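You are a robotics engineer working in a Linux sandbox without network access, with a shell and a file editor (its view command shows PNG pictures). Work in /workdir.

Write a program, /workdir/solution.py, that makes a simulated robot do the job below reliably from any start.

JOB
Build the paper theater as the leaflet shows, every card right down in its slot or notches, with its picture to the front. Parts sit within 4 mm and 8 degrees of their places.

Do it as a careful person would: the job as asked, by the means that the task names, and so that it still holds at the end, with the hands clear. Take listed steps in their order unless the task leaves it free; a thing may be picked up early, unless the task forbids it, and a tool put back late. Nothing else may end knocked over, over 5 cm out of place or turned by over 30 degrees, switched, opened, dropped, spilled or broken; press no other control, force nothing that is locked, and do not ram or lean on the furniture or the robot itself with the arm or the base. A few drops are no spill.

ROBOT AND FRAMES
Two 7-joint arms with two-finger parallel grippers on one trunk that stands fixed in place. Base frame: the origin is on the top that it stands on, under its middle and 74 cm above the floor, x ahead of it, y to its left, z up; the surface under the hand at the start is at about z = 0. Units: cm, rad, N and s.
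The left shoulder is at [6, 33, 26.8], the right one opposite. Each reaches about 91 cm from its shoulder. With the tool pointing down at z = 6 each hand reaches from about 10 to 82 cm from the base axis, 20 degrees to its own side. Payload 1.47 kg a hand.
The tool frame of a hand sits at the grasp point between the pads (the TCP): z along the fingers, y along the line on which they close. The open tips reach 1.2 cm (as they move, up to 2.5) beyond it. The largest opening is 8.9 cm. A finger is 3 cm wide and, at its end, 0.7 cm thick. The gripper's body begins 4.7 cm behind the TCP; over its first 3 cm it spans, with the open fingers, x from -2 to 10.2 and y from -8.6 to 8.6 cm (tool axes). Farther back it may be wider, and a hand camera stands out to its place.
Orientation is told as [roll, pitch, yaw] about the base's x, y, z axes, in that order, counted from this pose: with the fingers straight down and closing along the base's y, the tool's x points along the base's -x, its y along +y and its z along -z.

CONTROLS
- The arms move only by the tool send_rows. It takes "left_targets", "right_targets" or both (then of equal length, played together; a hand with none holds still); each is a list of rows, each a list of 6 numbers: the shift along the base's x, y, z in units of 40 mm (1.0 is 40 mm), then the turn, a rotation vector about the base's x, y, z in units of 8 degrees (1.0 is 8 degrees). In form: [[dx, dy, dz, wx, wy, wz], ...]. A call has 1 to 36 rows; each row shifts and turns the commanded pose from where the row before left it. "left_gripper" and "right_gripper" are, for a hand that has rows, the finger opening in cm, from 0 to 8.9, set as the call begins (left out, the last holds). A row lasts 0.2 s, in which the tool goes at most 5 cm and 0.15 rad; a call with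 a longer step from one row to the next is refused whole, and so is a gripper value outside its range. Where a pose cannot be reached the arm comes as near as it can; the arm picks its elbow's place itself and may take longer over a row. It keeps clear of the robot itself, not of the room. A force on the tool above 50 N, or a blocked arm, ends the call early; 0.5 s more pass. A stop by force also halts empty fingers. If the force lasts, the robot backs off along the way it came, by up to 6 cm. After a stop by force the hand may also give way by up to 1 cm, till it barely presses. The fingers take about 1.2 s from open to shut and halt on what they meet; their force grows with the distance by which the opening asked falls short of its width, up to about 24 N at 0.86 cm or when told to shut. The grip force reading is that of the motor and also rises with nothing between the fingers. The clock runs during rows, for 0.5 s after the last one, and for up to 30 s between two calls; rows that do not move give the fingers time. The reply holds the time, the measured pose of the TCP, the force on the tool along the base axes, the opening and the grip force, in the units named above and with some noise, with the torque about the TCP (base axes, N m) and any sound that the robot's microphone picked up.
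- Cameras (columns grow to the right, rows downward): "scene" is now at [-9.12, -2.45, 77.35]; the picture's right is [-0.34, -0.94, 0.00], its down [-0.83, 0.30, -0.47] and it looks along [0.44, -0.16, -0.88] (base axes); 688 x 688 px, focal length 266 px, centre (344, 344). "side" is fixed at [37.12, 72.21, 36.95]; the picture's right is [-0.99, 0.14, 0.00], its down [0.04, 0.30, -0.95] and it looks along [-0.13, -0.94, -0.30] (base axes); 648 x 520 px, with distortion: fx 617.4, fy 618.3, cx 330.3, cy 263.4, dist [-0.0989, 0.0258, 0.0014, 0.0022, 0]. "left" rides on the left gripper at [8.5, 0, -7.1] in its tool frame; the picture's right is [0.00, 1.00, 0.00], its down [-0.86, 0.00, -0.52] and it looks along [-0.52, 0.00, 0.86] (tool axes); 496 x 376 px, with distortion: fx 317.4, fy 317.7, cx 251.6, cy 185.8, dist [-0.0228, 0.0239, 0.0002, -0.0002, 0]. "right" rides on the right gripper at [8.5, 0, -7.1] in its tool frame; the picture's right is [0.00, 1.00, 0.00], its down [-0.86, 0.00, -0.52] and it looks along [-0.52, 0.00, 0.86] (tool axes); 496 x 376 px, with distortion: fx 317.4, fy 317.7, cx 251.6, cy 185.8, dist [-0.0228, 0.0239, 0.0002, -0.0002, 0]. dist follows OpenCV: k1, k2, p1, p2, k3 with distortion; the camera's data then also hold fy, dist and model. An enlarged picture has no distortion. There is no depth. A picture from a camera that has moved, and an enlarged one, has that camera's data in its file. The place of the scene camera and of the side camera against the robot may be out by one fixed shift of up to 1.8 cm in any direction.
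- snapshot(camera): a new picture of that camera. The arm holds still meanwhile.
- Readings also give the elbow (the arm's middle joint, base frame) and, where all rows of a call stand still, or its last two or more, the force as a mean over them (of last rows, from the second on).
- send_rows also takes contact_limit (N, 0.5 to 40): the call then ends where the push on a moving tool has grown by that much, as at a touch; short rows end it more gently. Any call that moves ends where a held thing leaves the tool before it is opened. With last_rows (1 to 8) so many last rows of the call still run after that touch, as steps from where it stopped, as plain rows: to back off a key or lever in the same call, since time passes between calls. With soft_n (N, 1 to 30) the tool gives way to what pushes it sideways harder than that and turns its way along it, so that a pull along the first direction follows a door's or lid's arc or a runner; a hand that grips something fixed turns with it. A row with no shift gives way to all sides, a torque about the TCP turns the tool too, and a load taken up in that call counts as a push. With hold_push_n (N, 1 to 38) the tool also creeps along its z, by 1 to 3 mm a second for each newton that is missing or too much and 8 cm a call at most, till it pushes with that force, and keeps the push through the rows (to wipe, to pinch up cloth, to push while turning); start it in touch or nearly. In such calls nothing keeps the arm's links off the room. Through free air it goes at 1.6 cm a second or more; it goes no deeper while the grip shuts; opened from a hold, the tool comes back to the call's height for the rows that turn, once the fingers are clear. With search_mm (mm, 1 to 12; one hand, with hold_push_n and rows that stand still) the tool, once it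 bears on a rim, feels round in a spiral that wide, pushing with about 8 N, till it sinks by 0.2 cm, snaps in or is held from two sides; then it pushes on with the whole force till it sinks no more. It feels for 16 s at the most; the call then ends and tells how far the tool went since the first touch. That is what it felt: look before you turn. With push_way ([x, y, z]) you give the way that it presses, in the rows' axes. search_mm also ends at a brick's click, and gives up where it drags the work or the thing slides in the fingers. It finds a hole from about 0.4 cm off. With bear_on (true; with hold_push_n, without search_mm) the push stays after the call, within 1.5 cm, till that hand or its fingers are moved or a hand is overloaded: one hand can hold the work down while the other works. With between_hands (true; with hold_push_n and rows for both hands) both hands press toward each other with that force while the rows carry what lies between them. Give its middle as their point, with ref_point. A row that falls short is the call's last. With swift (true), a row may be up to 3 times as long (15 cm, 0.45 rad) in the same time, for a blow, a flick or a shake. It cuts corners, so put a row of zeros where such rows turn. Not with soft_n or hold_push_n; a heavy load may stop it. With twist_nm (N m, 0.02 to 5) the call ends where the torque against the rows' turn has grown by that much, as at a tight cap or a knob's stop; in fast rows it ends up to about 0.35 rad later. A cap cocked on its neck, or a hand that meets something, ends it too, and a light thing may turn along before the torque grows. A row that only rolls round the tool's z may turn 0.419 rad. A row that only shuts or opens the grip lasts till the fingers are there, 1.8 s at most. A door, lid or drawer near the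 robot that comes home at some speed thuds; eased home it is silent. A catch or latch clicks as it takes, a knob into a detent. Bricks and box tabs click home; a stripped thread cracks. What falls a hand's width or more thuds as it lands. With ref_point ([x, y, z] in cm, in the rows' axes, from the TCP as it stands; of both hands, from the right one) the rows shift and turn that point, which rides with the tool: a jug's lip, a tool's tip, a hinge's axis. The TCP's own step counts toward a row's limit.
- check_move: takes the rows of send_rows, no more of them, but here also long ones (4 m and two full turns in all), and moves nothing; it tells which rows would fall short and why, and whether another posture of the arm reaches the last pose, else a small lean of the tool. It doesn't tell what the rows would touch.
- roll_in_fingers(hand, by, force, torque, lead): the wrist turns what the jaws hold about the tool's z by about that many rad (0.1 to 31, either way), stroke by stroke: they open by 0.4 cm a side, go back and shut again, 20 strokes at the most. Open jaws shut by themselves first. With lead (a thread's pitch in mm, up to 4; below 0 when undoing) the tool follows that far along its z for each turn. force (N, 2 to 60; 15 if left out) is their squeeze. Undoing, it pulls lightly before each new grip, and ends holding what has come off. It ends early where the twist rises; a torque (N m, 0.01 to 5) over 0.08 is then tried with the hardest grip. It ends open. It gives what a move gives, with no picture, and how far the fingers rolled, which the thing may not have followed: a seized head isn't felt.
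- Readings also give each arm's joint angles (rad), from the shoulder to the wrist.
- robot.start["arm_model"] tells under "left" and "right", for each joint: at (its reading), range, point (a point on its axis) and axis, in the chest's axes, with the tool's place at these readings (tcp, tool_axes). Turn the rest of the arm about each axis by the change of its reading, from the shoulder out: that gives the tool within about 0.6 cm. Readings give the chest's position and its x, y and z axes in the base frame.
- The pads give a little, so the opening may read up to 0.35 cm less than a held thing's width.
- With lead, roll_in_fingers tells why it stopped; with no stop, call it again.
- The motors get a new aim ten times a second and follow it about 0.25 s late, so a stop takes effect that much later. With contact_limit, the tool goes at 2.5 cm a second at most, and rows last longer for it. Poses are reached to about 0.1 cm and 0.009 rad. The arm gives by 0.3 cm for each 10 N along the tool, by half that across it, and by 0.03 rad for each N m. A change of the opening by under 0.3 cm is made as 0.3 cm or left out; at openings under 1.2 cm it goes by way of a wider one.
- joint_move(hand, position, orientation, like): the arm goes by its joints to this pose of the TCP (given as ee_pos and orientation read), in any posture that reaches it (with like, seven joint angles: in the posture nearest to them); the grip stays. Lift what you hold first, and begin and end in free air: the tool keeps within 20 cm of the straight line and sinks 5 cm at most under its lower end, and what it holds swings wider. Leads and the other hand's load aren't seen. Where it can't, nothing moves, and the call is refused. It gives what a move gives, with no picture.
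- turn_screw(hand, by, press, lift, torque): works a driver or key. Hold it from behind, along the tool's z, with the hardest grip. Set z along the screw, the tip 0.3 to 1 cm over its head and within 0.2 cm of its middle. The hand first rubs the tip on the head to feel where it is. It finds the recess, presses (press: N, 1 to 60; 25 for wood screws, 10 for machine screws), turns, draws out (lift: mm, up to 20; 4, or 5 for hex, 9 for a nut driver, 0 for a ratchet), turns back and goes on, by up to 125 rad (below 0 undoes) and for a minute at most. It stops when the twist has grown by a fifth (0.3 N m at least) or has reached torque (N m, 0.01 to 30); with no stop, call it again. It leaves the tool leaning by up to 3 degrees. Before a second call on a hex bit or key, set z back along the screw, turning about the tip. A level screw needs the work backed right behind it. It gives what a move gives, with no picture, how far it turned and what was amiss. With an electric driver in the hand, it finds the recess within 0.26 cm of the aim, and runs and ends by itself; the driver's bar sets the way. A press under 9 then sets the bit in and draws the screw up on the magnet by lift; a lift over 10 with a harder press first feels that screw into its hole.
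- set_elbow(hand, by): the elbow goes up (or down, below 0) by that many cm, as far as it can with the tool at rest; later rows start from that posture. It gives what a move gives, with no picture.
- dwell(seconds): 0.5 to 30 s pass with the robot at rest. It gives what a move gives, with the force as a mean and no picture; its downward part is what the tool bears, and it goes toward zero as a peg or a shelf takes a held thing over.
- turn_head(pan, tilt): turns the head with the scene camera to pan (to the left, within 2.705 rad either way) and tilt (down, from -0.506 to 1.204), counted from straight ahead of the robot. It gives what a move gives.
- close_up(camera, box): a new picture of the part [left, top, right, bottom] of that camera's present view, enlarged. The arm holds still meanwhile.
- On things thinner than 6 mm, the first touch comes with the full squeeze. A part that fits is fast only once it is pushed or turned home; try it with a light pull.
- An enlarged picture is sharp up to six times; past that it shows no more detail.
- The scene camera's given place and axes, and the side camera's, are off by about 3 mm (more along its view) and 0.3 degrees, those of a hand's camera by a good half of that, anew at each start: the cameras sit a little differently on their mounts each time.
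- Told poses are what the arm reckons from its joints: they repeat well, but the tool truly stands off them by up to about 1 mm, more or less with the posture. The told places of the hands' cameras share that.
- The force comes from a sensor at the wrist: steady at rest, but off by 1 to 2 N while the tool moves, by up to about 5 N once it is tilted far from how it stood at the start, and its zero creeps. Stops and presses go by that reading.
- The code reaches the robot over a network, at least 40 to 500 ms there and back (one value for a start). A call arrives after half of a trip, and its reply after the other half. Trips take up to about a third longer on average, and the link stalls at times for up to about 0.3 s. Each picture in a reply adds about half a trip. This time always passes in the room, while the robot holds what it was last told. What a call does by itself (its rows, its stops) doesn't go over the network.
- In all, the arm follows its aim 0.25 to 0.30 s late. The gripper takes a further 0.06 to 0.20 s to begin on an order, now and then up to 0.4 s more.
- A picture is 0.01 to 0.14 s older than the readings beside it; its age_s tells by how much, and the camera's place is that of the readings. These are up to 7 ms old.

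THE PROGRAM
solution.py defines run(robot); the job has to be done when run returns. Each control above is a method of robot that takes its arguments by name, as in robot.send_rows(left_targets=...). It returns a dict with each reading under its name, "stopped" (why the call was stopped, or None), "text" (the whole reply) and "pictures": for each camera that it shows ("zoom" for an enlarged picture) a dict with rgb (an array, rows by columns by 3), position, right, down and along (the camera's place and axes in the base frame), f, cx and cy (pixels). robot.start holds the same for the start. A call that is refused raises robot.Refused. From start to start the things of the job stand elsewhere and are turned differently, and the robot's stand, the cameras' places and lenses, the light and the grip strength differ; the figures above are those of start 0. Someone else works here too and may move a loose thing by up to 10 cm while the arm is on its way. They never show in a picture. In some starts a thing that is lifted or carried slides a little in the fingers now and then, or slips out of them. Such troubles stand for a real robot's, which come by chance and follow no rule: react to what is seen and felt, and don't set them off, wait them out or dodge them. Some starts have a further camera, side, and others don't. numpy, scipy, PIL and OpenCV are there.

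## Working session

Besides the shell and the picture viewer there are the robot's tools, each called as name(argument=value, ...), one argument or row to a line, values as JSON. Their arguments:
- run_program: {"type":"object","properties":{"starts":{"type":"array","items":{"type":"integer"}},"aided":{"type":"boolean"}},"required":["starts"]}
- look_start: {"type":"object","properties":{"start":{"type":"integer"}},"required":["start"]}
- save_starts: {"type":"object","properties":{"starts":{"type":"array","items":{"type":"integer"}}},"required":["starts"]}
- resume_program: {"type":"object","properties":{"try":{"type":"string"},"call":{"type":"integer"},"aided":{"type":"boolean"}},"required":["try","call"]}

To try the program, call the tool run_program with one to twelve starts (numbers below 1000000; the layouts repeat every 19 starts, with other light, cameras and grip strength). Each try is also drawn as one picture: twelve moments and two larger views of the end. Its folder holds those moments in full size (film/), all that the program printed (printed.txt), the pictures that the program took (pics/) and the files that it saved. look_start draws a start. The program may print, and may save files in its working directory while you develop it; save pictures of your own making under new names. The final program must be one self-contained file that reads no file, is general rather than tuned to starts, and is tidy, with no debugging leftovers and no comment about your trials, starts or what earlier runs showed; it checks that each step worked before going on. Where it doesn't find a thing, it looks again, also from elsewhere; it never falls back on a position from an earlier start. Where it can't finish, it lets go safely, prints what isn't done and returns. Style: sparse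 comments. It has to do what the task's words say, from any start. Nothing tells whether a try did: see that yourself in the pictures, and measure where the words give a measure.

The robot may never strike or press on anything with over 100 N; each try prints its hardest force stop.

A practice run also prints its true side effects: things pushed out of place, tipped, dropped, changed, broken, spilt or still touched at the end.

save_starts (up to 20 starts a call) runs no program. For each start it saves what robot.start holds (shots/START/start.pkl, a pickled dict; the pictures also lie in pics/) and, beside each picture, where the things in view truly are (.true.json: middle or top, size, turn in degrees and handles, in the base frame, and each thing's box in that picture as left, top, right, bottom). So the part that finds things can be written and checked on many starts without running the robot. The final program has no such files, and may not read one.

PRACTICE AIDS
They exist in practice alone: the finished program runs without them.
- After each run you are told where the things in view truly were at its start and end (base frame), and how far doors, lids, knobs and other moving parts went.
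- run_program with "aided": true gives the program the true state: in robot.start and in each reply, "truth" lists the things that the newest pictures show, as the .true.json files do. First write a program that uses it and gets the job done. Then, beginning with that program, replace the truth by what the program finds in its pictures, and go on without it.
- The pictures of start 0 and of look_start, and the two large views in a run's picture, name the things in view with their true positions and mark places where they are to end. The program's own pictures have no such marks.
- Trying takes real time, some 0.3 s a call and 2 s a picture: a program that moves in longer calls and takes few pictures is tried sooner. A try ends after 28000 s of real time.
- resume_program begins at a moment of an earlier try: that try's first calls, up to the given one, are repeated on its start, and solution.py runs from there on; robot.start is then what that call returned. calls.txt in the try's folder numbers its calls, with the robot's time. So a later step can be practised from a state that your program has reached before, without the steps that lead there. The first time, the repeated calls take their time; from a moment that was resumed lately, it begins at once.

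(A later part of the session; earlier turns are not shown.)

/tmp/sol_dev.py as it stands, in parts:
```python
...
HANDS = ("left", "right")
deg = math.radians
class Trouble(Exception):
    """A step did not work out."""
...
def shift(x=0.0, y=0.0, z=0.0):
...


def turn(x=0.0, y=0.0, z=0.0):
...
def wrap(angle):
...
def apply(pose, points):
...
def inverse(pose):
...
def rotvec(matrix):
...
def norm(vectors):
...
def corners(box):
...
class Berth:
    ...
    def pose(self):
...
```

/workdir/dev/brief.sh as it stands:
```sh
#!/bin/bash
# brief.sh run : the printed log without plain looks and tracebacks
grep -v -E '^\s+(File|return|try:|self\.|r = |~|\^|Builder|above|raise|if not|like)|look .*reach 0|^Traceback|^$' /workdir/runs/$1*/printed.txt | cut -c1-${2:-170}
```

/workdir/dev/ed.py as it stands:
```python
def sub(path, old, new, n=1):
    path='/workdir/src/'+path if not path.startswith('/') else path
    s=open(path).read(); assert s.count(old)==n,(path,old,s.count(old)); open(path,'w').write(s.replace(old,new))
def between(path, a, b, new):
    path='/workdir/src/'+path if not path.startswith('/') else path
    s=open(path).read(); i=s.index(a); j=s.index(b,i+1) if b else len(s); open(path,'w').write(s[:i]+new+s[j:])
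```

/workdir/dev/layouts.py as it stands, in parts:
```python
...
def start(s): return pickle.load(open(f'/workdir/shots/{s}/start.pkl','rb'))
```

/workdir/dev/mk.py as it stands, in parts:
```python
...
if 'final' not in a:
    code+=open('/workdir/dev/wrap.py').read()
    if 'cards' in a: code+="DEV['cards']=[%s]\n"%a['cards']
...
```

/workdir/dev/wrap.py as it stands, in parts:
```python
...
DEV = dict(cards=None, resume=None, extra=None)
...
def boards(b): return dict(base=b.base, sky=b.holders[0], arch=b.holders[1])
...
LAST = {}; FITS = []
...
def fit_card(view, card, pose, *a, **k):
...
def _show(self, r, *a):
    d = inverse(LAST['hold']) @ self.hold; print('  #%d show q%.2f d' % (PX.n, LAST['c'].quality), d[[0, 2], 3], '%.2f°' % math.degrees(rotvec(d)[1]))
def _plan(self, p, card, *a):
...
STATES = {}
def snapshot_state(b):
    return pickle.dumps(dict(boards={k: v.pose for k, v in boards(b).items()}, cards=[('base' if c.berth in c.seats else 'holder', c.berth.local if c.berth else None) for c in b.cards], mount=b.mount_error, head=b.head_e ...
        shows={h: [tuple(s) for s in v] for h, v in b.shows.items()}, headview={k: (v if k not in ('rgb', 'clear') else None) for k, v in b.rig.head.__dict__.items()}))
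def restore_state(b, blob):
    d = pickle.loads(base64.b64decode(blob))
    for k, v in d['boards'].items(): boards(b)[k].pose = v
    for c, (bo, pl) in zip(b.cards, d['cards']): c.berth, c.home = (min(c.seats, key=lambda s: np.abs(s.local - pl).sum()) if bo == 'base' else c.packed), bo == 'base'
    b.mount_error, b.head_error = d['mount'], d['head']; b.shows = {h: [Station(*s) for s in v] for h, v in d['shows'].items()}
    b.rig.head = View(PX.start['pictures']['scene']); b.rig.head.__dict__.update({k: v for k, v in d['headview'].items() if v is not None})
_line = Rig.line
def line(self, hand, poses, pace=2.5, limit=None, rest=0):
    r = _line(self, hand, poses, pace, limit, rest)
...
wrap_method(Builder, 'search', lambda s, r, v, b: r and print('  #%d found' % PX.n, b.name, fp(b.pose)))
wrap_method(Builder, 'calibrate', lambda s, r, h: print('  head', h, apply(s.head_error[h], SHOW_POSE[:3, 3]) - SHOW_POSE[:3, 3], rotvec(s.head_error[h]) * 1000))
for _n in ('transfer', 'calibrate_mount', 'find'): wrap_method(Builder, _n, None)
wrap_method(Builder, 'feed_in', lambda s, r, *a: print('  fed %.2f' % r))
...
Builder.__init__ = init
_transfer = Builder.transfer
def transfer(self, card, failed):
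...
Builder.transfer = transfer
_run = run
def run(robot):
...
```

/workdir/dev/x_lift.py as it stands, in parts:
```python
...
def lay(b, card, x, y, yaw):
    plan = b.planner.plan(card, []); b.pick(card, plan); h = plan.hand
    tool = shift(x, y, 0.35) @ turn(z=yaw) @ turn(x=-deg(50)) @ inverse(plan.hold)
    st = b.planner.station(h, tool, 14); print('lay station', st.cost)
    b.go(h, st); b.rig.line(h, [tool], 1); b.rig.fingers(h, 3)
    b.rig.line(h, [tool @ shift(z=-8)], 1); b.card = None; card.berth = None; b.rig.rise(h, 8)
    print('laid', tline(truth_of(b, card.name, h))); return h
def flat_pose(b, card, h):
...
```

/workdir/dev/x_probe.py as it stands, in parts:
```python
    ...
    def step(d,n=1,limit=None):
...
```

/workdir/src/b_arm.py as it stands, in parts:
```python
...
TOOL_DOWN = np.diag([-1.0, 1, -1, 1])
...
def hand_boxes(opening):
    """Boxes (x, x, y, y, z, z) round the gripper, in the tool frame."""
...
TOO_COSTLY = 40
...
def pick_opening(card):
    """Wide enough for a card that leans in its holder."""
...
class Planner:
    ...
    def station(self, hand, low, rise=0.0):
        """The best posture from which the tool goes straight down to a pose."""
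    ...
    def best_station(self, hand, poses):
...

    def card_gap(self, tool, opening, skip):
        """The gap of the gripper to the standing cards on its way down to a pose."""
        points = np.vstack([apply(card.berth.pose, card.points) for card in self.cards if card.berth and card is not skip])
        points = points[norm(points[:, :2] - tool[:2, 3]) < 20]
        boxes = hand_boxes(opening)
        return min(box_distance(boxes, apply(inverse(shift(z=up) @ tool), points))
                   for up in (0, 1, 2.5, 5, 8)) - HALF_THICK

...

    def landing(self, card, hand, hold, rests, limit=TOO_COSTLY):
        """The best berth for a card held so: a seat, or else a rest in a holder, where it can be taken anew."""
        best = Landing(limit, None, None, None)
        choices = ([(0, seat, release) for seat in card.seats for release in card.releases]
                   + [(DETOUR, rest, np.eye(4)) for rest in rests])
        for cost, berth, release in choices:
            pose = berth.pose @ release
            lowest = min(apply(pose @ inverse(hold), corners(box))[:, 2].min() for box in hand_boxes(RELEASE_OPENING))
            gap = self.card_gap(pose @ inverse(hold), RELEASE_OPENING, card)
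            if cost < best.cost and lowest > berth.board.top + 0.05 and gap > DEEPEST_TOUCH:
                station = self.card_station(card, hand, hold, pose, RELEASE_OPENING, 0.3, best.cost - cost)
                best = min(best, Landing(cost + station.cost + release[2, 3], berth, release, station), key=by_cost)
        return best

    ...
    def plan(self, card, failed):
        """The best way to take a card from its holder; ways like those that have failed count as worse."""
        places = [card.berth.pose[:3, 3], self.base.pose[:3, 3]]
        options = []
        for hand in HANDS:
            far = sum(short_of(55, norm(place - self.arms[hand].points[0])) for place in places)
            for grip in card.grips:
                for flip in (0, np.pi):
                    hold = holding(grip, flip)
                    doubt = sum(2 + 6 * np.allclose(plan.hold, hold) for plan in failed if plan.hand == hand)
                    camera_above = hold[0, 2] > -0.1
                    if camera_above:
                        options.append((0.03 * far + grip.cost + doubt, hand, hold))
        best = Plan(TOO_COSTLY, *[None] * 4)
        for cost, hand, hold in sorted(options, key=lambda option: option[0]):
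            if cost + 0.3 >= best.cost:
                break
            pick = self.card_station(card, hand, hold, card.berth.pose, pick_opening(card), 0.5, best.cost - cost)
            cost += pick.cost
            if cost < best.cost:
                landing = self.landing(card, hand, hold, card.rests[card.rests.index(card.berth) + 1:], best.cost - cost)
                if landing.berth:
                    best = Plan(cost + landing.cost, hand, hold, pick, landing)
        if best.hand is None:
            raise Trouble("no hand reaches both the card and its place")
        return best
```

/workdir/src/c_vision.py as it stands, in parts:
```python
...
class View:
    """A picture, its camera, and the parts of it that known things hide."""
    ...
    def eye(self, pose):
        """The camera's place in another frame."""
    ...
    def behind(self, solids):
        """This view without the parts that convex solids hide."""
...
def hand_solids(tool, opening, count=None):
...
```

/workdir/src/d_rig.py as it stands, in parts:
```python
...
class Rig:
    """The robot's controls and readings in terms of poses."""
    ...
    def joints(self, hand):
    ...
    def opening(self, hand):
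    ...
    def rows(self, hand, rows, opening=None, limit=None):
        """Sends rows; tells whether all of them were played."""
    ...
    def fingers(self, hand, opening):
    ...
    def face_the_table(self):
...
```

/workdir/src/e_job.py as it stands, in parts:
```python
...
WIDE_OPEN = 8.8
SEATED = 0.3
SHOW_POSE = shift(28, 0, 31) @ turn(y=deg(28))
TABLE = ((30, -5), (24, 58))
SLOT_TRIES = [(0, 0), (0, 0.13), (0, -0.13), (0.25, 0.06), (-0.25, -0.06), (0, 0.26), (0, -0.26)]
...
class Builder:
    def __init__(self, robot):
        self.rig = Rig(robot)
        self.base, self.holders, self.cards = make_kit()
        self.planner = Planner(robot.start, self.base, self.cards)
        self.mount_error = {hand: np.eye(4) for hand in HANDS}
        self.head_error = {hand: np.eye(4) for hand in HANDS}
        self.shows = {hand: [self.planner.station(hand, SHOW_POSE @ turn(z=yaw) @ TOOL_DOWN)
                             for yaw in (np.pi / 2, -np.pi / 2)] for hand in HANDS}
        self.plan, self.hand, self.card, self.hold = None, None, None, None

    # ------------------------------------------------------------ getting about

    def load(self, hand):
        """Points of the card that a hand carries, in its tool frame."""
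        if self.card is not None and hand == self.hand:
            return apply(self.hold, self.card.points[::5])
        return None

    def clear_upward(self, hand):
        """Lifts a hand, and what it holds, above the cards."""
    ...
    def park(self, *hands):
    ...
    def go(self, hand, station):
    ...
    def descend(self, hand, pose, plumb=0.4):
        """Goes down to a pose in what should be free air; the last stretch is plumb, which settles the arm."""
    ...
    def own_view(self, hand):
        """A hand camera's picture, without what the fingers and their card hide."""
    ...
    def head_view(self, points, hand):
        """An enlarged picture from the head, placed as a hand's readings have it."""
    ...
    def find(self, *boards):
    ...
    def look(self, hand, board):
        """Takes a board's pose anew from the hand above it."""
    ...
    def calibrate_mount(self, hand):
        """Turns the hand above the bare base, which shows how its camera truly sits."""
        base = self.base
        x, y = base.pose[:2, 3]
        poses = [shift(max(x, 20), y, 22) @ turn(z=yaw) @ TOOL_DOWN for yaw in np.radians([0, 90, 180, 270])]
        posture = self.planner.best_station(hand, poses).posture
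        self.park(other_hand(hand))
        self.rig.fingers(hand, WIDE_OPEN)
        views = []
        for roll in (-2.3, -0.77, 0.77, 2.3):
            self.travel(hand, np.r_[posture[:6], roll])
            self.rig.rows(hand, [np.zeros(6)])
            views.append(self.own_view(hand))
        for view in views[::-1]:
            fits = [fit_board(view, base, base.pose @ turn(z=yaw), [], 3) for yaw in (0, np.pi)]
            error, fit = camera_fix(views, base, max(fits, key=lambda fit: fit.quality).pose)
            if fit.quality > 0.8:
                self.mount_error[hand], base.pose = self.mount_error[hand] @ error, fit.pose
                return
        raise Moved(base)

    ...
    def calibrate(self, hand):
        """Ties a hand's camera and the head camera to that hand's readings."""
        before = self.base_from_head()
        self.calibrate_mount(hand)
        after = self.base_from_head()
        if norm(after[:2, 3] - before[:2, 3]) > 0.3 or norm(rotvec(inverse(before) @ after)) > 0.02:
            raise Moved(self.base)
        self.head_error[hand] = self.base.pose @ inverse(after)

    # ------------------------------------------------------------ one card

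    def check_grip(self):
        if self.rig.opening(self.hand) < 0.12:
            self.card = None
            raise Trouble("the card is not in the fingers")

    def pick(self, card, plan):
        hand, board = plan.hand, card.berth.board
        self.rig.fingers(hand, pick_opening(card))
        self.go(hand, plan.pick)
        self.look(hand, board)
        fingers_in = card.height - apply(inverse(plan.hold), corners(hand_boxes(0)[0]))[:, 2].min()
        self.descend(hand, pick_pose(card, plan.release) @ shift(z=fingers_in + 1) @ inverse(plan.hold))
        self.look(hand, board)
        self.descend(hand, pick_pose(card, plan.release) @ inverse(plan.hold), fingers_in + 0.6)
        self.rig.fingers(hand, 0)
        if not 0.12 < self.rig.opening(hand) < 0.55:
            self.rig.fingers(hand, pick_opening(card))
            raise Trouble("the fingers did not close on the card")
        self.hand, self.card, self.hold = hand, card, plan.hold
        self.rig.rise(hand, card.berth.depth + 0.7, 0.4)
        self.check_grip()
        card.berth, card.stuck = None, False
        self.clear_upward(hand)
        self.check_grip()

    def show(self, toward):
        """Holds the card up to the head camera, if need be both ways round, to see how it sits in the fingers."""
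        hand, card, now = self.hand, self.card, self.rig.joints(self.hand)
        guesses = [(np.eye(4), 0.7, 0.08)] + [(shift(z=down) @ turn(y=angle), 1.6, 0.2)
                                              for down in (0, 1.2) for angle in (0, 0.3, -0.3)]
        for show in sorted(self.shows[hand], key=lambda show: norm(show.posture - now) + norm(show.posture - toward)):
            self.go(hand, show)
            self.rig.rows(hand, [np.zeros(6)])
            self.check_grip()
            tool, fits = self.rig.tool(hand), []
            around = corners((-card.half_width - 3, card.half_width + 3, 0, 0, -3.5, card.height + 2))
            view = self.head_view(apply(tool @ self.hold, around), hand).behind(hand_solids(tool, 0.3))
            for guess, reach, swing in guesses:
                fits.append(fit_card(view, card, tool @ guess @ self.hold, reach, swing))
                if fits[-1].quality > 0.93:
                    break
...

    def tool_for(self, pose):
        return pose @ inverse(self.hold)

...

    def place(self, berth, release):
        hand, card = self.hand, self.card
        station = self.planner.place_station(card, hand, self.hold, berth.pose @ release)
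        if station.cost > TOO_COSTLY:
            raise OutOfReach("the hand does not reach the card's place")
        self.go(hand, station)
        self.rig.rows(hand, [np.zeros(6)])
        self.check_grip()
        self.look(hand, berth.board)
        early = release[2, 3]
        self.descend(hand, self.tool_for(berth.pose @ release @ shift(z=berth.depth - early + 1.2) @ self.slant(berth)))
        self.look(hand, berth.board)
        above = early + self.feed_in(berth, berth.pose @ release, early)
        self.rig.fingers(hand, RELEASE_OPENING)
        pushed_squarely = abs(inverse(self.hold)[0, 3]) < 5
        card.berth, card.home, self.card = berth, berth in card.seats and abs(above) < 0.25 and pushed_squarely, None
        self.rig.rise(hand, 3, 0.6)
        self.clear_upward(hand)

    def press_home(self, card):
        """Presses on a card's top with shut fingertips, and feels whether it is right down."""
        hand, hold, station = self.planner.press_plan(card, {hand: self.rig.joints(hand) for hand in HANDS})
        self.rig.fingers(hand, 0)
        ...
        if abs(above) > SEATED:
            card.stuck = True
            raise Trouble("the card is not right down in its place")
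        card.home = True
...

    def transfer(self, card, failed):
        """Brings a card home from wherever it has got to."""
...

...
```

```bash
cd /workdir && export OMP_NUM_THREADS=1 OPENBLAS_NUM_THREADS=1 && python3 - <<'E'
import sys; sys.path.insert(0,'dev')
from ed import *
sub('e_job.py','SHOW_POSE = shift(28, 0, 31) @ turn(y=deg(28))\n','ATTEMPTS = 12\n')
between('e_job.py','        self.shows = {','    # ------------------------------------------------------------ getting about','''        self.shows = {hand: self.planner.show_stations(hand) for hand in HANDS}
        self.hand, self.card, self.hold, self.plan = None, None, None, None
        self.failed, self.misses = [], 0

''')
sub('b_arm.py','''    def card_gap(self''','''    def show_stations(self, hand):
        """Stations in front of the boards at which either face of a held card is turned to the head camera."""
        side = self.arms[hand].side
        place = shift(15, 9 * side, 29) @ turn(z=deg(20) * side) @ turn(y=deg(30))
        return [self.station(hand, place @ turn(z=yaw) @ TOOL_DOWN) for yaw in (np.pi / 2, -np.pi / 2)]

    def card_gap(self''')
between('e_job.py','    def check_grip','    def tool_for','''    def check_grip(self):
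        if self.rig.opening(self.hand) < 0.12:
            self.card.berth, self.card = None, None
            raise Trouble("the card has slipped out of the fingers")

    def shut_on(self, card, hand, hold, opening):
        self.rig.fingers(hand, 0)
        if self.rig.opening(hand) < 0.12:
            self.rig.fingers(hand, opening)
            raise Trouble("the fingers did not close on the card")
        self.hand, self.card, self.hold, self.misses = hand, card, hold, 0

    def pick(self, card):
        self.plan = plan = self.planner.plan(card, self.failed)
        hand, berth = plan.hand, card.berth
        self.rig.fingers(hand, pick_opening(card))
        self.go(hand, plan.pick)
        self.look(hand, berth.board)
        fingers_in = card.height - apply(inverse(plan.hold), corners(hand_boxes(0)[0]))[:, 2].min()
        self.descend(hand, berth.pose @ shift(z=fingers_in + 1) @ inverse(plan.hold))
        self.look(hand, berth.board)
        self.descend(hand, berth.pose @ inverse(plan.hold), fingers_in + 0.6)
        self.shut_on(card, hand, plan.hold, pick_opening(card))
        self.rig.rise(hand, berth.depth + 0.7, 0.4)
        self.check_grip()
        card.berth = None
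        self.clear_upward(hand)
        self.check_grip()

    def show(self):
        """Holds the card up to the head camera, if need be both ways round, to see how it sits in the fingers."""
        hand, card = self.hand, self.card
        before_and_after = [self.rig.joints(hand), self.plan.landing.station.posture]
        guesses = [(np.eye(4), 0.7, 0.08)] + [(shift(z=down) @ turn(y=angle), 1.6, 0.2)
                                              for down in (0, 1.2) for angle in (0, 0.3, -0.3)]
        for show in sorted(self.shows[hand], key=lambda show: norm(show.posture - before_and_after).sum()):
            self.go(hand, show)
            self.rig.rows(hand, [np.zeros(6)])
            self.check_grip()
            tool, fits = self.rig.tool(hand), []
            around = corners((-card.half_width - 3, card.half_width + 3, 0, 0, -3.5, card.height + 2))
            view = self.head_view(apply(tool @ self.hold, around), hand).behind(hand_solids(tool, 0.3))
            for guess, reach, swing in guesses:
                fits.append(fit_card(view, card, tool @ guess @ self.hold, reach, swing))
                if fits[-1].quality > 0.93:
                    break
            fit = max(fits, key=lambda fit: fit.quality)
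            if fit.quality > 0.75:
                self.hold = inverse(tool) @ self.without_rise(tool, fit.pose)
                return
        raise Trouble("the head camera does not make out the card in the fingers")

    def without_rise(self, tool, seen):
        """A card cannot rise in the fingers: where it seems to, the head camera's place is corrected."""
        rise = (inverse(tool @ self.plan.hold) @ seen)[2, 3]
        if not 0 < rise < 0.35:
            return seen
        correction = shift(*-rise * seen[:3, 2])
        self.head_error[self.hand] = correction @ self.head_error[self.hand]
        return correction @ seen

''')
between('e_job.py','    def place(self','        self.rig.rows(hand, [np.zeros(6)])\n        self.check_grip()\n        self.look(hand, berth.board)','''    def place(self, landing):
        hand, card, berth, release = self.hand, self.card, landing.berth, landing.release
        self.go(hand, landing.station)
''')
sub('e_job.py','''            card.stuck = True
''','''            card.berth = None
''')
between('e_job.py','    def transfer(self',None,'''    def put_down(self, card):
        """Sets the held card in its seat, or in a holder if it does not go in as it is held."""
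        seats = card.seats if self.misses < 2 else []
        landing = self.planner.landing(card, self.hand, self.hold, seats, card.rests)
        if landing.berth is None:
            raise Trouble("the card cannot be set down as it is held")
        if landing.berth is not self.plan.landing.berth:
            self.failed.append(self.plan)
        self.place(landing)

    def advance(self, card):
        """Takes a card a stage nearer home from wherever it has got to; tells whether it is there."""
        if card.berth in card.seats:
            self.press_home(card)
            return True
        try:
            if self.card is None:
                if card.berth is None:
                    self.recover(card)
                else:
                    self.pick(card)
            self.show()
            self.put_down(card)
        except Moved:
            raise
        except Trouble as trouble:
            self.misses += 1
            if isinstance(trouble, OutOfReach):
                self.failed.append(self.plan)
            raise
        return card.home

    def recover(self, card):
        raise Trouble("the card has dropped")

    # ------------------------------------------------------------ the whole

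    def persist(self, step, *arguments):
        """Repeats a step until it tells that it is through."""
        last = Trouble("it took too many attempts")
        for _ in range(ATTEMPTS):
            try:
                if step(*arguments):
                    return
            except Moved as moved:
                self.find(moved.board)
            except Trouble as trouble:
                last = trouble
        raise last

    def prepare(self):
        self.park(*HANDS)
        self.rig.face_the_table()
        self.find(self.base, *self.holders)
        for hand in HANDS:
            self.persist(self.calibrate, hand)

    def build(self):
        self.prepare()
        for card in self.cards:
            self.failed = []
            self.persist(self.advance, card)

    def withdraw(self):
        for hand in HANDS:
            with contextlib.suppress(Trouble):
                self.park(hand)


def run(robot):
    builder = Builder(robot)
    try:
        builder.build()
    except Trouble as trouble:
        missing = ", ".join(card.name for card in builder.cards if not card.home)
        print(f"Not finished, because {trouble}. Not in place: {missing}.")
    builder.withdraw()
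''')
sub('e_job.py','''        self.head_error[hand] = self.base.pose @ inverse(after)
''','''        self.head_error[hand] = self.base.pose @ inverse(after)
        return True
''')
sub('b_arm.py','def landing(self, card, hand, hold, rests, limit=TOO_COSTLY):','def landing(self, card, hand, hold, seats, rests, limit=TOO_COSTLY):')
sub('b_arm.py','for seat in card.seats for release','for seat in seats for release')
sub('b_arm.py','''                landing = self.landing(card, hand, hold, card.rests[card.rests.index(card.berth) + 1:], best.cost - cost)
''','''                landing = self.landing(card, hand, hold, card.seats, rests, best.cost - cost)
''')
sub('b_arm.py','''        places = [card.berth.pose[:3, 3], self.base.pose[:3, 3]]
''','''        places = [card.berth.pose[:3, 3], self.base.pose[:3, 3]]
        rests = card.rests[card.rests.index(card.berth) + 1:]
''')
W='/workdir/dev/wrap.py'
sub(W,"apply(s.head_error[h], SHOW_POSE[:3, 3]) - SHOW_POSE[:3, 3]","apply(s.head_error[h], (15, 0, 29)) - (15, 0, 29)")
sub(W,"for _n in ('transfer', 'calibrate_mount', 'find')","for _n in ('advance', 'calibrate_mount', 'find')")
sub(W,"d = inverse(LAST['hold']) @ self.hold; print('  #%d show q%.2f d' % (PX.n, LAST['c'].quality), d[[0, 2], 3], '%.2f°' % math.degrees(rotvec(d)[1]))",
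      "d = inverse(self.plan.hold) @ self.hold; print('  #%d show q%.2f d' % (PX.n, LAST['c'].quality), d[[0, 2], 3], '%.2f°' % math.degrees(rotvec(d)[1]), 'raw z %.2f' % (inverse(self.rig.tool(self.hand) @ self.plan.hold) @ LAST['c'].pose)[2, 3])")
between(W,"def snapshot_state","_line = Rig.line",'''def snapshot_state(b):
    return pickle.dumps(dict(boards={k: v.pose for k, v in boards(b).items()}, cards=[('base' if c.berth in c.seats else 'holder' if c.berth else 'loose', c.berth.local if c.berth else None) for c in b.cards], mount=b.mount_error, head=b.head_error,
        extra={k: getattr(b, k) for k in SAVED if hasattr(b, k)}, headview={k: (v if k not in ('rgb', 'clear') else None) for k, v in b.rig.head.__dict__.items()}))
SAVED = ('last_held',)
def restore_state(b, blob):
    d = pickle.loads(base64.b64decode(blob))
    for k, v in d['boards'].items(): boards(b)[k].pose = v
    for c, (bo, pl) in zip(b.cards, d['cards']): c.berth, c.home = (None if bo == 'loose' else min(c.seats + c.rests, key=lambda s: np.abs(s.local - pl).sum())), bo == 'base'
    b.mount_error, b.head_error = d['mount'], d['head']; b.__dict__.update(d.get('extra', {}))
    b.rig.head = View(PX.start['pictures']['scene']); b.rig.head.__dict__.update({k: v for k, v in d['headview'].items() if v is not None})
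''')
between(W,"_transfer = Builder.transfer","_run = run",'''_advance = Builder.advance
def advance(self, card):
    if card.home or (DEV['cards'] is not None and self.cards.index(card) not in DEV['cards']): return True
    r = _advance(self, card)
    if r and DEV['extra']: DEV['extra'](self, card)
    return r
Builder.advance = advance
''')
E
cat > dev/x_data.py <<'E'

DATA = []
def truth_card(b, card):
    key = 'notched rail' if 'rail' in card.name else card.name
    ts = [t for t in b.rig.state['truth'] if t['name'].startswith(key)]
    if 'rail' in card.name:
        other = [c for c in b.cards if 'rail' in c.name and c is not card][0]
        if other.berth: ts = [t for t in ts if norm(np.array(t['centre']) - apply(other.berth.pose, (0, 0, 1.7))) > 0.8]
    return ts[0] if ts else None
def shot(v): return dict(pose=v.pose, focal=v.focal, centre=v.centre, lens=v.lens, clear=np.packbits(v.clear), png=cv2.imencode('.png', v.rgb.astype(np.uint8))[1])
def capture(b, card, how):
    hand = b.hand; at = b.rig.tool(hand)[:3, 3]
    b.park(*HANDS)
    views = [shot(b.head_view(corners((-10, 55, -55, 50, 0, 0)), hand))]
    t = truth_card(b, card); c = np.array(t['centre']) if t else at * (1, 1, 0)
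    views.append(shot(b.head_view(c + corners((-15, 15, -15, 15, 0, 0)), hand)))
    t = truth_card(b, card) or t; joints = {h: b.rig.joints(h) for h in HANDS}
    h = 'left' if c[1] > 0 else 'right'
    b.rig.fingers(h, WIDE_OPEN)
    for az in (0, 120, 240):
        poses = [shift(c[0], c[1], 2) @ turn(z=deg(az + d)) @ turn(y=deg(tilt)) @ shift(z=24) @ TOOL_DOWN for d in (0, 30, -30) for tilt in (0, -12)]
        try: b.go(h, b.planner.best_station(h, poses))
        except Trouble: continue
        b.rig.rows(h, [np.zeros(6)]); views.append(shot(b.own_view(h))); t = truth_card(b, card) or t
    print('DROP', how, card.name, 'at', at, '->', t and (t['centre'], t['yaw'], t['tilt'], t['foot_top_z']), len(views))
    DATA.append(dict(card=card.name, how=how, at=at, truth=t, views=views, state=snapshot_state(b), joints=joints, start={k: PX.start[k] for k in ('arm_model', 'chest position', 'chest axes')}))
    pickle.dump(DATA, open('data.pkl', 'wb'))
def recover(self, card):
    STATES[PX.n] = snapshot_state(self); print('  drop state #%d' % PX.n)
    capture(self, card, 'slip'); card.home = True
    raise Trouble('skipped')
Builder.recover = recover
E
python3 dev/mk.py extra=dev/x_data.py
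```

```text
1542 lines
```

run_program(
  starts=[4,8,6,18,3,13],
  aided=true,
)

```text
start 4: the program ran to its end; ended at 954 s after 439 calls; force stops 2, the hardest at 73 N; side effects: none; picture: runs/017_start4/film.png
truly, at the start (base frame, cm): theater base middle [14.4, 0.3, 1.1], turned 89.0 degrees; night sky card middle [33.4, -24.6, 7.5], turned -79.0 degrees; hill card middle [31.1, 26.6, 4.3], turned -104.0 degrees; pine tree card middle [27.1, -31.1, 5.2], turned -79.0 degrees; cottage card middle [23.1, 24.6, 4.4], turned -104.0 degrees; hedgehog card middle [25.3, -21.7, 3.2], turned -79.0 degrees; toadstool card middle [25.4, 33.3, 3.6], turned -104.0 degrees; fence card middle [19.1, -27.3, 2.4], turned -79.0 degrees; stage arch middle [34.8, 25.7, 7.5], turned -104.0 degrees; notched rail middle [20.6, 29.3, 2.2], turned -104.0 degrees; notched rail middle [22.6, -26.6, 2.2], turned -79.0 degrees; moon hanger middle [29.7, -25.3, 4.0], turned -79.0 degrees; cloud hanger middle [27.6, 27.5, 3.3], turned -104.0 degrees; black dauber middle [35.3, 48.5, 3.9], turned -105.0 degrees; pink dauber middle [35.3, 55.5, 3.9], turned -65.0 degrees; mini mister middle [28.3, 48.5, 4.1], turned -90.0 degrees
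truly, at the end (base frame, cm): theater base middle [14.3, 0.3, 1.1], turned 89.0 degrees; night sky card middle [8.3, 0.4, 7.7], turned 89.0 degrees; hill card middle [10.7, 0.3, 4.5], turned 89.0 degrees; pine tree card middle [13.0, -4.3, 5.4], turned 89.0 degrees; cottage card middle [13.1, 3.7, 4.6], turned 89.0 degrees; hedgehog card middle [15.4, -1.1, 3.4], turned 89.0 degrees; toadstool card middle [15.6, 5.9, 3.8], turned 89.0 degrees; fence card middle [17.9, 0.3, 2.6], turned 89.0 degrees; stage arch middle [20.3, 0.3, 7.7], turned 89.0 degrees; notched rail middle [14.2, -7.7, 14.2], turned 180.0 degrees; notched rail middle [14.3, 8.3, 14.2], turned 180.0 degrees; moon hanger middle [11.9, 0.4, 12.8], turned 90.0 degrees; cloud hanger middle [27.5, 27.8, 3.4], turned -104.0 degrees; spray top middle [21.3, 62.5, 1.7], turned 90.0 degrees; spritz bottle middle [28.3, 55.5, 4.0], turned -90.0 degrees; dome brush middle [28.3, 62.5, 2.8], turned -90.0 degrees
                                                                                                                                                                                                                                                                                                                                                                                                                                                                                                                                                                                                                                                                                                                                                                                                                                                                                                                                                                                                                                                                                                                                                                                                                                                                                                                                                                                                                                                                   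                                                                                                                                                                                                                                                                                                                                                                                                                                                                                                                                                                                                                                                                                                                                                                                                                                                                                                                                                                                                                                                                                             .
END t954 calls 439 pics 96 cpu 32

start 8: the program ran to its end; ended at 236 s after 144 calls; force stops 0; side effects: theater hills is still touched; picture: runs/017_start8/film.png
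truly, at the start (base frame, cm): theater base middle [23.9, -5.4, 1.1], turned 24.0 degrees; night sky card middle [45.3, -32.2, 7.5], turned -66.0 degrees; hill card middle [26.8, 20.4, 4.3], turned -106.0 degrees; pine tree card middle [40.5, -40.0, 5.2], turned -66.0 degrees; cottage card middle [18.8, 18.5, 4.4], turned -106.0 degrees; hedgehog card middle [36.7, -31.3, 3.2], turned -66.0 degrees; toadstool card middle [21.3, 27.2, 3.6], turned -106.0 degrees; fence card middle [31.9, -38.2, 2.4], turned -66.0 degrees; stage arch middle [30.5, 19.3, 7.5], turned -106.0 degrees; notched rail middle [16.4, 23.3, 2.2], turned -106.0 degrees; notched rail middle [35.2, -36.7, 2.2], turned -66.0 degrees; moon hanger middle [41.7, -33.8, 4.0], turned -66.0 degrees; cloud hanger middle [23.4, 21.4, 3.3], turned -106.0 degrees; leaflet middle [62.5, 5.8, 13.3], turned -96.0 degrees; mini mister middle [38.3, 38.5, 4.1], turned -90.0 degrees; black dauber middle [45.3, 38.5, 3.9], turned -105.0 degrees
truly, at the end (base frame, cm): theater base middle [23.9, -5.2, 1.1], turned 24.0 degrees; night sky card middle [21.4, 0.3, 7.7], turned 24.0 degrees; hill card middle [17.5, 67.9, 36.2], turned -108.0 degrees; pine tree card middle [40.5, -40.0, 5.2], turned -66.0 degrees; cottage card middle [18.8, 18.5, 4.4], turned -106.0 degrees; hedgehog card middle [36.7, -31.3, 3.2], turned -66.0 degrees; toadstool card middle [21.3, 27.2, 3.6], turned -106.0 degrees; fence card middle [31.9, -38.2, 2.4], turned -66.0 degrees; stage arch middle [30.7, 19.3, 7.5], turned -106.0 degrees; notched rail middle [16.4, 23.4, 2.2], turned -106.0 degrees; notched rail middle [35.1, -36.7, 2.2], turned -66.0 degrees; moon hanger middle [41.7, -33.8, 4.0], turned -66.0 degrees; cloud hanger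 middle [23.3, 21.4, 3.3], turned -106.0 degrees
                                                                                                                                                                                                                                                                                                                                                                                                                                                                                                                                                                                                                                                                                                                                                                                                                                                                                                                                                                                                                                                                                                                                                                                                                                                                                                                                                                                                                                                                                                                                                                                                                                                                                                                                                                                                                                                                                                                                                                                                                                                                                                                                                                                                                                                                                                                                                                                                                                               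                                                                                                                  .
END t236 calls 144 pics 39 cpu 9

start 6: the program ran to its end; ended at 736 s after 356 calls; force stops 0; side effects: none; picture: runs/017_start6/film.png
truly, at the start (base frame, cm): theater base middle [27.4, -11.0, 1.1], turned -1.0 degrees; night sky card middle [37.3, -32.5, 7.5], turned -90.0 degrees; hill card middle [38.4, 13.4, 4.3], turned -93.0 degrees; pine tree card middle [29.9, -37.7, 5.2], turned -90.0 degrees; cottage card middle [31.0, 9.8, 4.4], turned -93.0 degrees; hedgehog card middle [29.8, -28.2, 3.2], turned -90.0 degrees; toadstool card middle [31.5, 18.8, 3.6], turned -93.0 degrees; fence card middle [22.7, -32.5, 2.4], turned -90.0 degrees; stage arch middle [42.3, 13.2, 7.5], turned -93.0 degrees; notched rail middle [27.6, 14.0, 2.2], turned -93.0 degrees; notched rail middle [26.3, -32.5, 2.2], turned -90.0 degrees; moon hanger middle [33.5, -32.5, 4.0], turned -90.0 degrees; cloud hanger middle [34.8, 13.6, 3.3], turned -93.0 degrees; card holder middle [29.9, -32.5, 0.9], turned -90.0 degrees; card holder middle [34.8, 13.6, 0.9], turned -93.0 degrees; leaflet middle [61.9, 2.4, 13.3], turned -81.0 degrees
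truly, at the end (base frame, cm): theater base middle [27.4, -11.1, 1.1], turned -1.0 degrees; night sky card middle [27.6, -5.1, 7.7], turned -1.0 degrees; hill card middle [27.5, -7.5, 4.5], turned -1.0 degrees; pine tree card middle [22.8, -9.8, 5.3], turned -1.0 degrees; cottage card middle [30.8, -10.0, 4.6], turned -1.0 degrees; hedgehog card middle [26.1, -12.2, 3.4], turned -1.0 degrees; toadstool card middle [33.0, -12.3, 3.8], turned -1.0 degrees; fence card middle [27.3, -14.7, 2.6], turned -1.0 degrees; stage arch middle [27.3, -17.1, 7.7], turned -1.0 degrees; notched rail middle [19.5, -10.9, 14.2], turned -91.0 degrees; notched rail middle [35.5, -11.2, 14.2], turned -91.0 degrees; moon hanger middle [27.5, -8.7, 12.8], turned -1.0 degrees; cloud hanger middle [27.4, -13.5, 13.5], turned -1.0 degrees; dauber cap middle [24.3, 52.5, 1.0], turned 90.0 degrees
                                                                                                                                                                                                                                                                                                                                                                                                                                                                                                                                                                                                                                                                                                                                                                                                                                                                                                                                                                                                                                                                                                                                                                                                                                                                                                                                                                                                                                                                                                                                                                         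                                                                                                                                                                                                                                                                                                                                                                                                                                                                                                                                                                                                                                                                                                                                                                                                                                                                                                                                                                                       .
END t736 calls 356 pics 78 cpu 22

start 18: the program ran to its end; ended at 801 s after 342 calls; force stops 0; side effects: none; picture: runs/017_start18/film.png
truly, at the start (base frame, cm): theater base middle [34.9, -7.3, 1.1], turned -4.0 degrees; night sky card middle [35.5, -33.4, 7.5], turned -81.0 degrees; hill card middle [30.3, 19.3, 4.3], turned -62.0 degrees; pine tree card middle [29.0, -39.8, 5.2], turned -81.0 degrees; cottage card middle [25.9, 12.4, 4.4], turned -62.0 degrees; hedgehog card middle [27.5, -30.4, 3.2], turned -81.0 degrees; toadstool card middle [21.6, 20.3, 3.6], turned -62.0 degrees; fence card middle [21.1, -35.8, 2.4], turned -81.0 degrees; stage arch middle [33.7, 21.2, 7.5], turned -62.0 degrees; notched rail middle [20.9, 14.2, 2.2], turned -62.0 degrees; notched rail middle [24.6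, -35.2, 2.2], turned -81.0 degrees; moon hanger middle [31.7, -34.1, 4.0], turned -81.0 degrees; cloud hanger middle [27.2, 17.6, 3.3], turned -62.0 degrees; mini mister middle [38.3, 38.5, 4.1], turned -90.0 degrees; black dauber middle [45.3, 38.5, 3.9], turned -105.0 degrees; card holder middle [27.2, 17.6, 0.9], turned -62.0 degrees
truly, at the end (base frame, cm): theater base middle [34.9, -7.4, 1.1], turned -4.0 degrees; night sky card middle [35.3, -1.4, 7.7], turned -4.0 degrees; hill card middle [35.2, -3.8, 4.5], turned -4.0 degrees; pine tree card middle [30.3, -5.9, 5.3], turned -4.0 degrees; cottage card middle [38.3, -6.4, 4.6], turned -4.0 degrees; hedgehog card middle [33.4, -8.4, 3.4], turned -4.0 degrees; toadstool card middle [40.4, -8.9, 3.8], turned -4.0 degrees; fence card middle [34.6, -10.9, 2.6], turned -4.0 degrees; stage arch middle [34.5, -13.3, 7.7], turned -4.0 degrees; notched rail middle [26.9, -6.8, 14.2], turned 86.0 degrees; notched rail middle [42.9, -7.9, 14.2], turned 86.0 degrees; moon hanger middle [35.0, -5.0, 12.8], turned -4.0 degrees; cloud hanger middle [34.7, -9.8, 13.5], turned -4.0 degrees
                                                                                                                                                                                                                                                                                                                                                                                                                                                                                                                                                                                                                                                                                                                                                                                                                                                                                                                                                                                                                                                                                                                                                                                                                                                                                        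                                                                                                                                                                                                                                                                                                                                                                                                                                                                                                                                                                                                                                                                                                                                                                                                                                                                                                                                                                                                                                                                                                                                                                                                                                                                        .
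END t800 calls 342 pics 79 cpu 20

start 3: the program ran to its end; ended at 738 s after 365 calls; force stops 0; side effects: none; picture: runs/017_start3/film.png
truly, at the start (base frame, cm): theater base middle [30.8, 5.9, 1.1], turned 95.0 degrees; night sky card middle [40.0, -25.0, 7.5], turned -96.0 degrees; hill card middle [29.3, 30.1, 4.3], turned -108.0 degrees; pine tree card middle [32.0, -29.3, 5.2], turned -96.0 degrees; cottage card middle [21.2, 28.5, 4.4], turned -108.0 degrees; hedgehog card middle [33.1, -19.9, 3.2], turned -96.0 degrees; toadstool card middle [23.9, 37.1, 3.6], turned -108.0 degrees; fence card middle [25.4, -23.4, 2.4], turned -96.0 degrees; stage arch middle [32.9, 28.9, 7.5], turned -108.0 degrees; notched rail middle [19.0, 33.4, 2.2], turned -108.0 degrees; notched rail middle [29.0, -23.8, 2.2], turned -96.0 degrees; moon hanger middle [36.1, -24.6, 4.0], turned -96.0 degrees; cloud hanger middle [25.8, 31.2, 3.3], turned -108.0 degrees; leaflet middle [53.7, 12.1, 13.3], turned -93.0 degrees; mini mister middle [38.3, 48.5, 4.1], turned -90.0 degrees; black dauber middle [45.3, 48.5, 3.9], turned -105.0 degrees
truly, at the end (base frame, cm): theater base middle [30.8, 5.9, 1.1], turned 95.0 degrees; night sky card middle [24.9, 5.4, 7.7], turned 95.0 degrees; hill card middle [27.2, 5.6, 4.5], turned 95.0 degrees; pine tree card middle [30.1, 1.2, 5.3], turned 95.0 degrees; cottage card middle [29.3, 9.2, 4.6], turned 95.0 degrees; hedgehog card middle [32.2, 4.7, 3.4], turned 95.0 degrees; toadstool card middle [21.2, -2.7, 0.2], turned -157.0 degrees; fence card middle [34.4, 6.2, 2.6], turned 95.0 degrees; stage arch middle [36.8, 6.4, 7.7], turned 95.0 degrees; notched rail middle [31.6, -2.1, 14.2],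 turned -175.0 degrees; notched rail middle [28.9, -23.8, 2.2], turned -96.0 degrees; moon hanger middle [33.5, -30.3, 2.9], turned -72.0 degrees; cloud hanger middle [33.6, 3.1, 8.5], turned 95.0 degrees; heart page middle [13.8, -70.3, 1.5], turned -88.0 degrees; flower page middle [22.8, -70.3, 1.5], turned -92.0 degrees; page rest middle [13.8, -70.3, 0.6], turned -90.0 degrees
                                                                                                                                                                                                                                                                                                                                                                                                                                                                                                                                                                                                                                                                                                                                                                                                                                                                                                                                                                                                                                                                                                                                                                                                                                                                                                                                                                                                                                                                                                                                                                                                                                                                                                                                                                                                                                                                                                                                                                                                                                                                                               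                                                                                                                                                                                                                                                                                                                                                                                                                                                                 .
END t737 calls 365 pics 87 cpu 19

start 13: the program ran to its end; ended at 1073 s after 450 calls; force stops 0; side effects: none; picture: runs/017_start13/film.png
truly, at the start (base frame, cm): theater base middle [21.0, 13.2, 1.1], turned -39.0 degrees; night sky card middle [28.7, -14.5, 7.5], turned -95.0 degrees; hill card middle [41.5, 40.0, 4.3], turned -105.0 degrees; pine tree card middle [20.9, -19.1, 5.2], turned -95.0 degrees; cottage card middle [33.6, 38.0, 4.4], turned -105.0 degrees; hedgehog card middle [21.7, -9.6, 3.2], turned -95.0 degrees; toadstool card middle [35.8, 46.7, 3.6], turned -105.0 degrees; fence card middle [14.1, -13.3, 2.4], turned -95.0 degrees; stage arch middle [45.3, 39.1, 7.5], turned -105.0 degrees; notched rail middle [31.1, 42.8, 2.2], turned -105.0 degrees; notched rail middle [17.7, -13.6, 2.2], turned -95.0 degrees; moon hanger middle [24.9, -14.2, 4.0], turned -95.0 degrees; cloud hanger middle [38.0, 40.9, 3.3], turned -105.0 degrees; leaflet middle [63.3, 2.5, 13.3], turned -90.0 degrees; mini mister middle [38.3, 58.5, 4.1], turned -90.0 degrees; card holder middle [38.0, 40.9, 0.9], turned -105.0 degrees
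truly, at the end (base frame, cm): theater base middle [20.9, 13.1, 1.1], turned -39.0 degrees; night sky card middle [24.8, 17.7, 7.7], turned -39.0 degrees; hill card middle [23.2, 15.9, 4.5], turned -39.0 degrees; pine tree card middle [18.2, 16.9, 5.3], turned -39.0 degrees; cottage card middle [24.3, 11.8, 4.6], turned -39.0 degrees; hedgehog card middle [19.2, 12.9, 3.4], turned -39.0 degrees; toadstool card middle [24.5, 8.6, 3.8], turned -39.0 degrees; fence card middle [18.6, 10.3, 2.6], turned -39.0 degrees; stage arch middle [17.2, 8.4, 7.7], turned -39.0 degrees; notched rail middle [14.8, 18.1, 14.2], turned 51.0 degrees; notched rail middle [27.2, 8.0, 14.2], turned 51.0 degrees; moon hanger middle [22.5, 14.9, 12.8], turned -39.0 degrees; cloud hanger middle [19.5, 11.2, 13.5], turned -39.0 degrees; heart page middle [13.8, -60.3, 1.5], turned -88.0 degrees; flower page middle [22.8, -60.3, 1.5], turned -92.0 degrees; page rest middle [13.8, -60.3, 0.6], turned -90.0 degrees
                                                                                                                                                                                                                                                                                                                                                                                                                                                                                                                                                                                                                                                                                                                                                                                                                                                                                                                                                                                                                                                                                                                                                                                                                                                                                                                                                                                                                                                  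                                                                                                                                                                                                                                                                                                                                                                                                                                                                                                                                                                                                                                                                                                                                                                                                                                                                                                                                                                                                                                                                                                             .
END t1072 calls 450 pics 89 cpu 24
```

```bash
cd /workdir; for s in 4 8 3; do echo "=== $s"; dev/brief.sh 017_start$s 150 | grep -v -E '^\.|line |fed|press|found|camera_fix|head ' | tail -42; done
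```

```text
=== 4
  #61 look (26.14 -25.94 -78.98°) q1.00 n99 reach 1.5 d(-0.88 -0.72 0.28°)
  #71 show q0.95 d [-0.11  0.  ] 0.16° raw z 0.09
== hill #90 t168 left cost 9.6 lean -36 u -9.7
  #104 show q0.93 d [0.087 0.   ] 0.15° raw z 0.06
== hill #115 t229 right cost 10.5 lean 30 u 9.7
  #130 show q0.99 d [ 0.227 -0.767] -4.43° raw z -0.77
== hill #141 t290 right cost 6.9 lean 0 u 2.4
  #153 show q0.99 d [ 0.134 -0.041] -0.04° raw z -0.04
== pine tree #171 t361 right cost 2.1 lean -0 u 0.0
  #183 show q1.00 d [-0.081 -0.065] 0.29° raw z -0.07
== cottage #201 t430 left cost 6.1 lean 15 u 0.4
  #215 show q1.00 d [-0.09  -0.848] 0.02° raw z -0.85
== hedgehog #231 t501 left cost 3.2 lean -0 u 0.5
  #243 show q0.93 d [ 0.1 -0. ] -0.30° raw z -0.00
== toadstool #254 t554 left cost 3.5 lean -15 u -0.4
  #272 show q1.00 d [ 0.009 -0.064] 0.12° raw z -0.06
== fence #283 t615 right cost 7.1 lean -28 u -4.5
  #297 show q0.87 d [0.176 0.   ] -0.28° raw z 0.05
== stage arch #314 t689 left cost 0.0 lean 0 u -0.0
  #329 show q0.97 d [-0.062 -0.026] -0.10° raw z -0.03
== left rail #339 t744 left cost 3.7 lean -40 u -5.5
  #351 show q0.92 d [0.005 0.   ] -0.17° raw z 0.02
== right rail #366 t806 right cost 2.3 lean -40 u -1.1
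  #381 show q0.81 d [ 0.376 -0.401] -0.78° raw z -0.40
== moon hanger #390 t859 right cost 0.5 lean -0 u 0.0
  #402 show q0.93 d [-0.096 -0.048] 0.62° raw z -0.05
== cloud hanger #411 t906 right cost 1.1 lean 0 u -0.0
   STOP #421 send_rows stopped in row 5 (right hand): the held thing left the tool; the commanded pose is now the measured one
   ! #421 advance: Trouble the card has slipped out of the fingers
  drop state #421
   STOP #423 joint_move stopped (right hand): the force on the tool passed its limit at 71 N (the readings are from after the stop); the commanded pos
    #423 swing posture off [ 0.49   0.226 -0.007 -0.144  0.009 -0.079 -0.03 ]
   ! #423 advance: OutOfReach the right arm was stopped on its way
  drop state #423
   STOP #424 joint_move stopped (right hand): the force on the tool passed its limit at 73 N (the readings are from after the stop); the commanded pos
    #424 swing posture off [ 0.786  0.248 -0.057 -0.108 -0.047 -0.175 -0.08 ]
   ! #424 advance: OutOfReach the right arm was stopped on its way
  drop state #424
DROP slip cloud hanger at [ 55.03 -16.67  34.91] -> ([27.5, 27.8, 3.4], -104.0, 4, [0.5, 6.2]) 5
   ! #437 advance: Trouble skipped
TRUTH bad=1: night 0.06 0.00 0.00 y-1 t0 | hill -0.02 -0.00 0.05 y-1 t0 | pine -0.01 0.07 0.05 y-1 t0 | cottage -0.01 0.02 0.05 y-1 t0 | hedgehog -0.1
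END t954 calls 439 pics 96 cpu 32
=== 8
== night sky #43 t60 right cost 0.0 lean 0 u -0.0
  #46 look (38.41 -35.25 -65.84°) q1.00 n68 reach 1.5 d(-0.85 0.44 0.16°)
  #56 show q0.98 d [0.002 0.   ] -0.25° raw z 0.27
== hill #67 t110 left cost 8.9 lean 24 u 9.8
  #73 look (23.32 21.37 -106.16°) q1.00 n83 reach 1.5 d(-0.09 0.76 -0.40°)
  #85 show q0.99 d [ 0.232 -0.107] -2.69° raw z -0.11
   ! #104 feed_in: Trouble the card does not go in
  #108 show q0.98 d [ 0.228 -0.095] -2.59° raw z -0.10
   ! #119 feed_in: Trouble the card has slid in the fingers
  #123 show q0.98 d [ 0.238 -0.113] -2.77° raw z -0.11
   ! #123 advance: Trouble the card cannot be set down as it is held
  #125 show q0.98 d [ 0.246 -0.112] -2.76° raw z -0.11
   ! #125 advance: Trouble the card cannot be set down as it is held
  #127 show q0.98 d [ 0.25  -0.112] -2.76° raw z -0.11
   ! #127 advance: Trouble the card cannot be set down as it is held
  #129 show q0.98 d [ 0.247 -0.117] -2.76° raw z -0.12
   ! #129 advance: Trouble the card cannot be set down as it is held
  #131 show q0.98 d [ 0.248 -0.117] -2.75° raw z -0.12
   ! #131 advance: Trouble the card cannot be set down as it is held
  #133 show q0.98 d [ 0.249 -0.112] -2.75° raw z -0.11
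   ! #133 advance: Trouble the card cannot be set down as it is held
  #135 show q0.98 d [ 0.245 -0.116] -2.75° raw z -0.12
   ! #135 advance: Trouble the card cannot be set down as it is held
  #137 show q0.98 d [ 0.249 -0.117] -2.75° raw z -0.12
   ! #137 advance: Trouble the card cannot be set down as it is held
  #139 show q0.98 d [ 0.248 -0.117] -2.75° raw z -0.12
   ! #139 advance: Trouble the card cannot be set down as it is held
  #141 show q0.98 d [ 0.248 -0.113] -2.75° raw z -0.11
   ! #141 advance: Trouble the card cannot be set down as it is held
Not finished, because the card cannot be set down as it is held. Not in place: hill, pine tree, cottage, hedgehog, toadstool, fence, stage arch, left 
TRUTH bad=11: night -0.02 0.04 0.00 y-0 t0 | BAD hill 24.16 65.58 31.75 y-132 t32 | BAD pine 5.44 -39.75 -0.15 y-90 t0 | BAD cottage 1.69 22.50 -0.15 
END t236 calls 144 pics 39 cpu 9
=== 3
== pine tree #99 t189 right cost 1.3 lean 0 u -0.0
  #113 show q1.00 d [-0.005 -0.843] -0.01° raw z -0.84
== cottage #129 t256 left cost 8.9 lean -40 u -1.1
  #143 show q1.00 d [ 0.032 -0.009] -0.05° raw z -0.01
== hedgehog #161 t329 right cost 0.0 lean 0 u 0.5
  #175 show q0.89 d [-0.057 -0.034] -0.06° raw z -0.03
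== toadstool #184 t381 left cost 1.8 lean -28 u -0.8
  #198 show q0.87 d [0.065 0.   ] -0.16° raw z 0.06
   STOP #200 joint_move stopped (left hand): the held thing left the tool; the commanded pose is now the measured one
   SOUND #200 heard thud
    #200 swing posture off [-0.009 -0.325  0.044  0.229  0.133 -0.16  -0.82 ]
   ! #200 advance: OutOfReach the left arm was stopped on its way
   ! #202 show: Trouble the card has slipped out of the fingers
  drop state #202
DROP slip toadstool at [15.01  9.03 28.97] -> ([21.2, -2.7, 0.2], -157.0, 90, [0.0, 0.3]) 5
   ! #217 advance: Trouble skipped
== fence #217 t439 left cost 1.0 lean 0 u -0.0
  #232 show q0.86 d [0.058 0.   ] 0.03° raw z 0.01
== stage arch #244 t502 left cost 0.0 lean 0 u -0.0
  #257 show q0.99 d [ 0.133 -1.597] -0.12° raw z -1.60
== left rail #268 t551 left cost 3.1 lean -40 u -1.1
  #280 show q0.96 d [ 0.082 -0.082] 0.01° raw z -0.08
== right rail #289 t593 right cost 0.5 lean 0 u -0.0
   STOP #300 send_rows stopped in row 5 (right hand): the held thing left the tool; the commanded pose is now the measured one
   ! #300 advance: Trouble the card has slipped out of the fingers
  drop state #300
DROP slip right rail at [ 28.96 -23.86  17.6 ] -> ([29.0, -23.8, 2.2], -97.0, 0, [0.5, 3.9]) 5
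   ! #314 advance: Trouble skipped
== moon hanger #314 t641 right cost 0.0 lean 0 u -0.0
   SOUND #323 heard thud
   ! #323 advance: Trouble the card has slipped out of the fingers
  drop state #323
   STOP #324 joint_move stopped (right hand): the held thing left the tool; the commanded pose is now the measured one
    #324 swing posture off [ 1.536 -0.009 -0.012  0.525 -0.007 -0.513 -1.182]
   ! #324 advance: OutOfReach the right arm was stopped on its way
  drop state #324
DROP slip moon hanger at [ 36.19 -24.63  25.37] -> ([33.5, -30.3, 2.9], -72.0, 90, [0.7, 5.0]) 5
   ! #337 advance: Trouble skipped
== cloud hanger #337 t680 left cost 1.6 lean -28 u -0.8
  #353 show q0.81 d [ 0.145 -0.041] -0.13° raw z -0.04
TRUTH bad=4: night 0.06 -0.08 0.00 y-0 t0 | hill 0.04 0.01 0.05 y-0 t0 | pine -0.01 -0.06 -0.05 y-0 t1 | cottage 0.03 -0.02 0.05 y-0 t0 | hedgehog -0.
END t737 calls 365 pics 87 cpu 19
```

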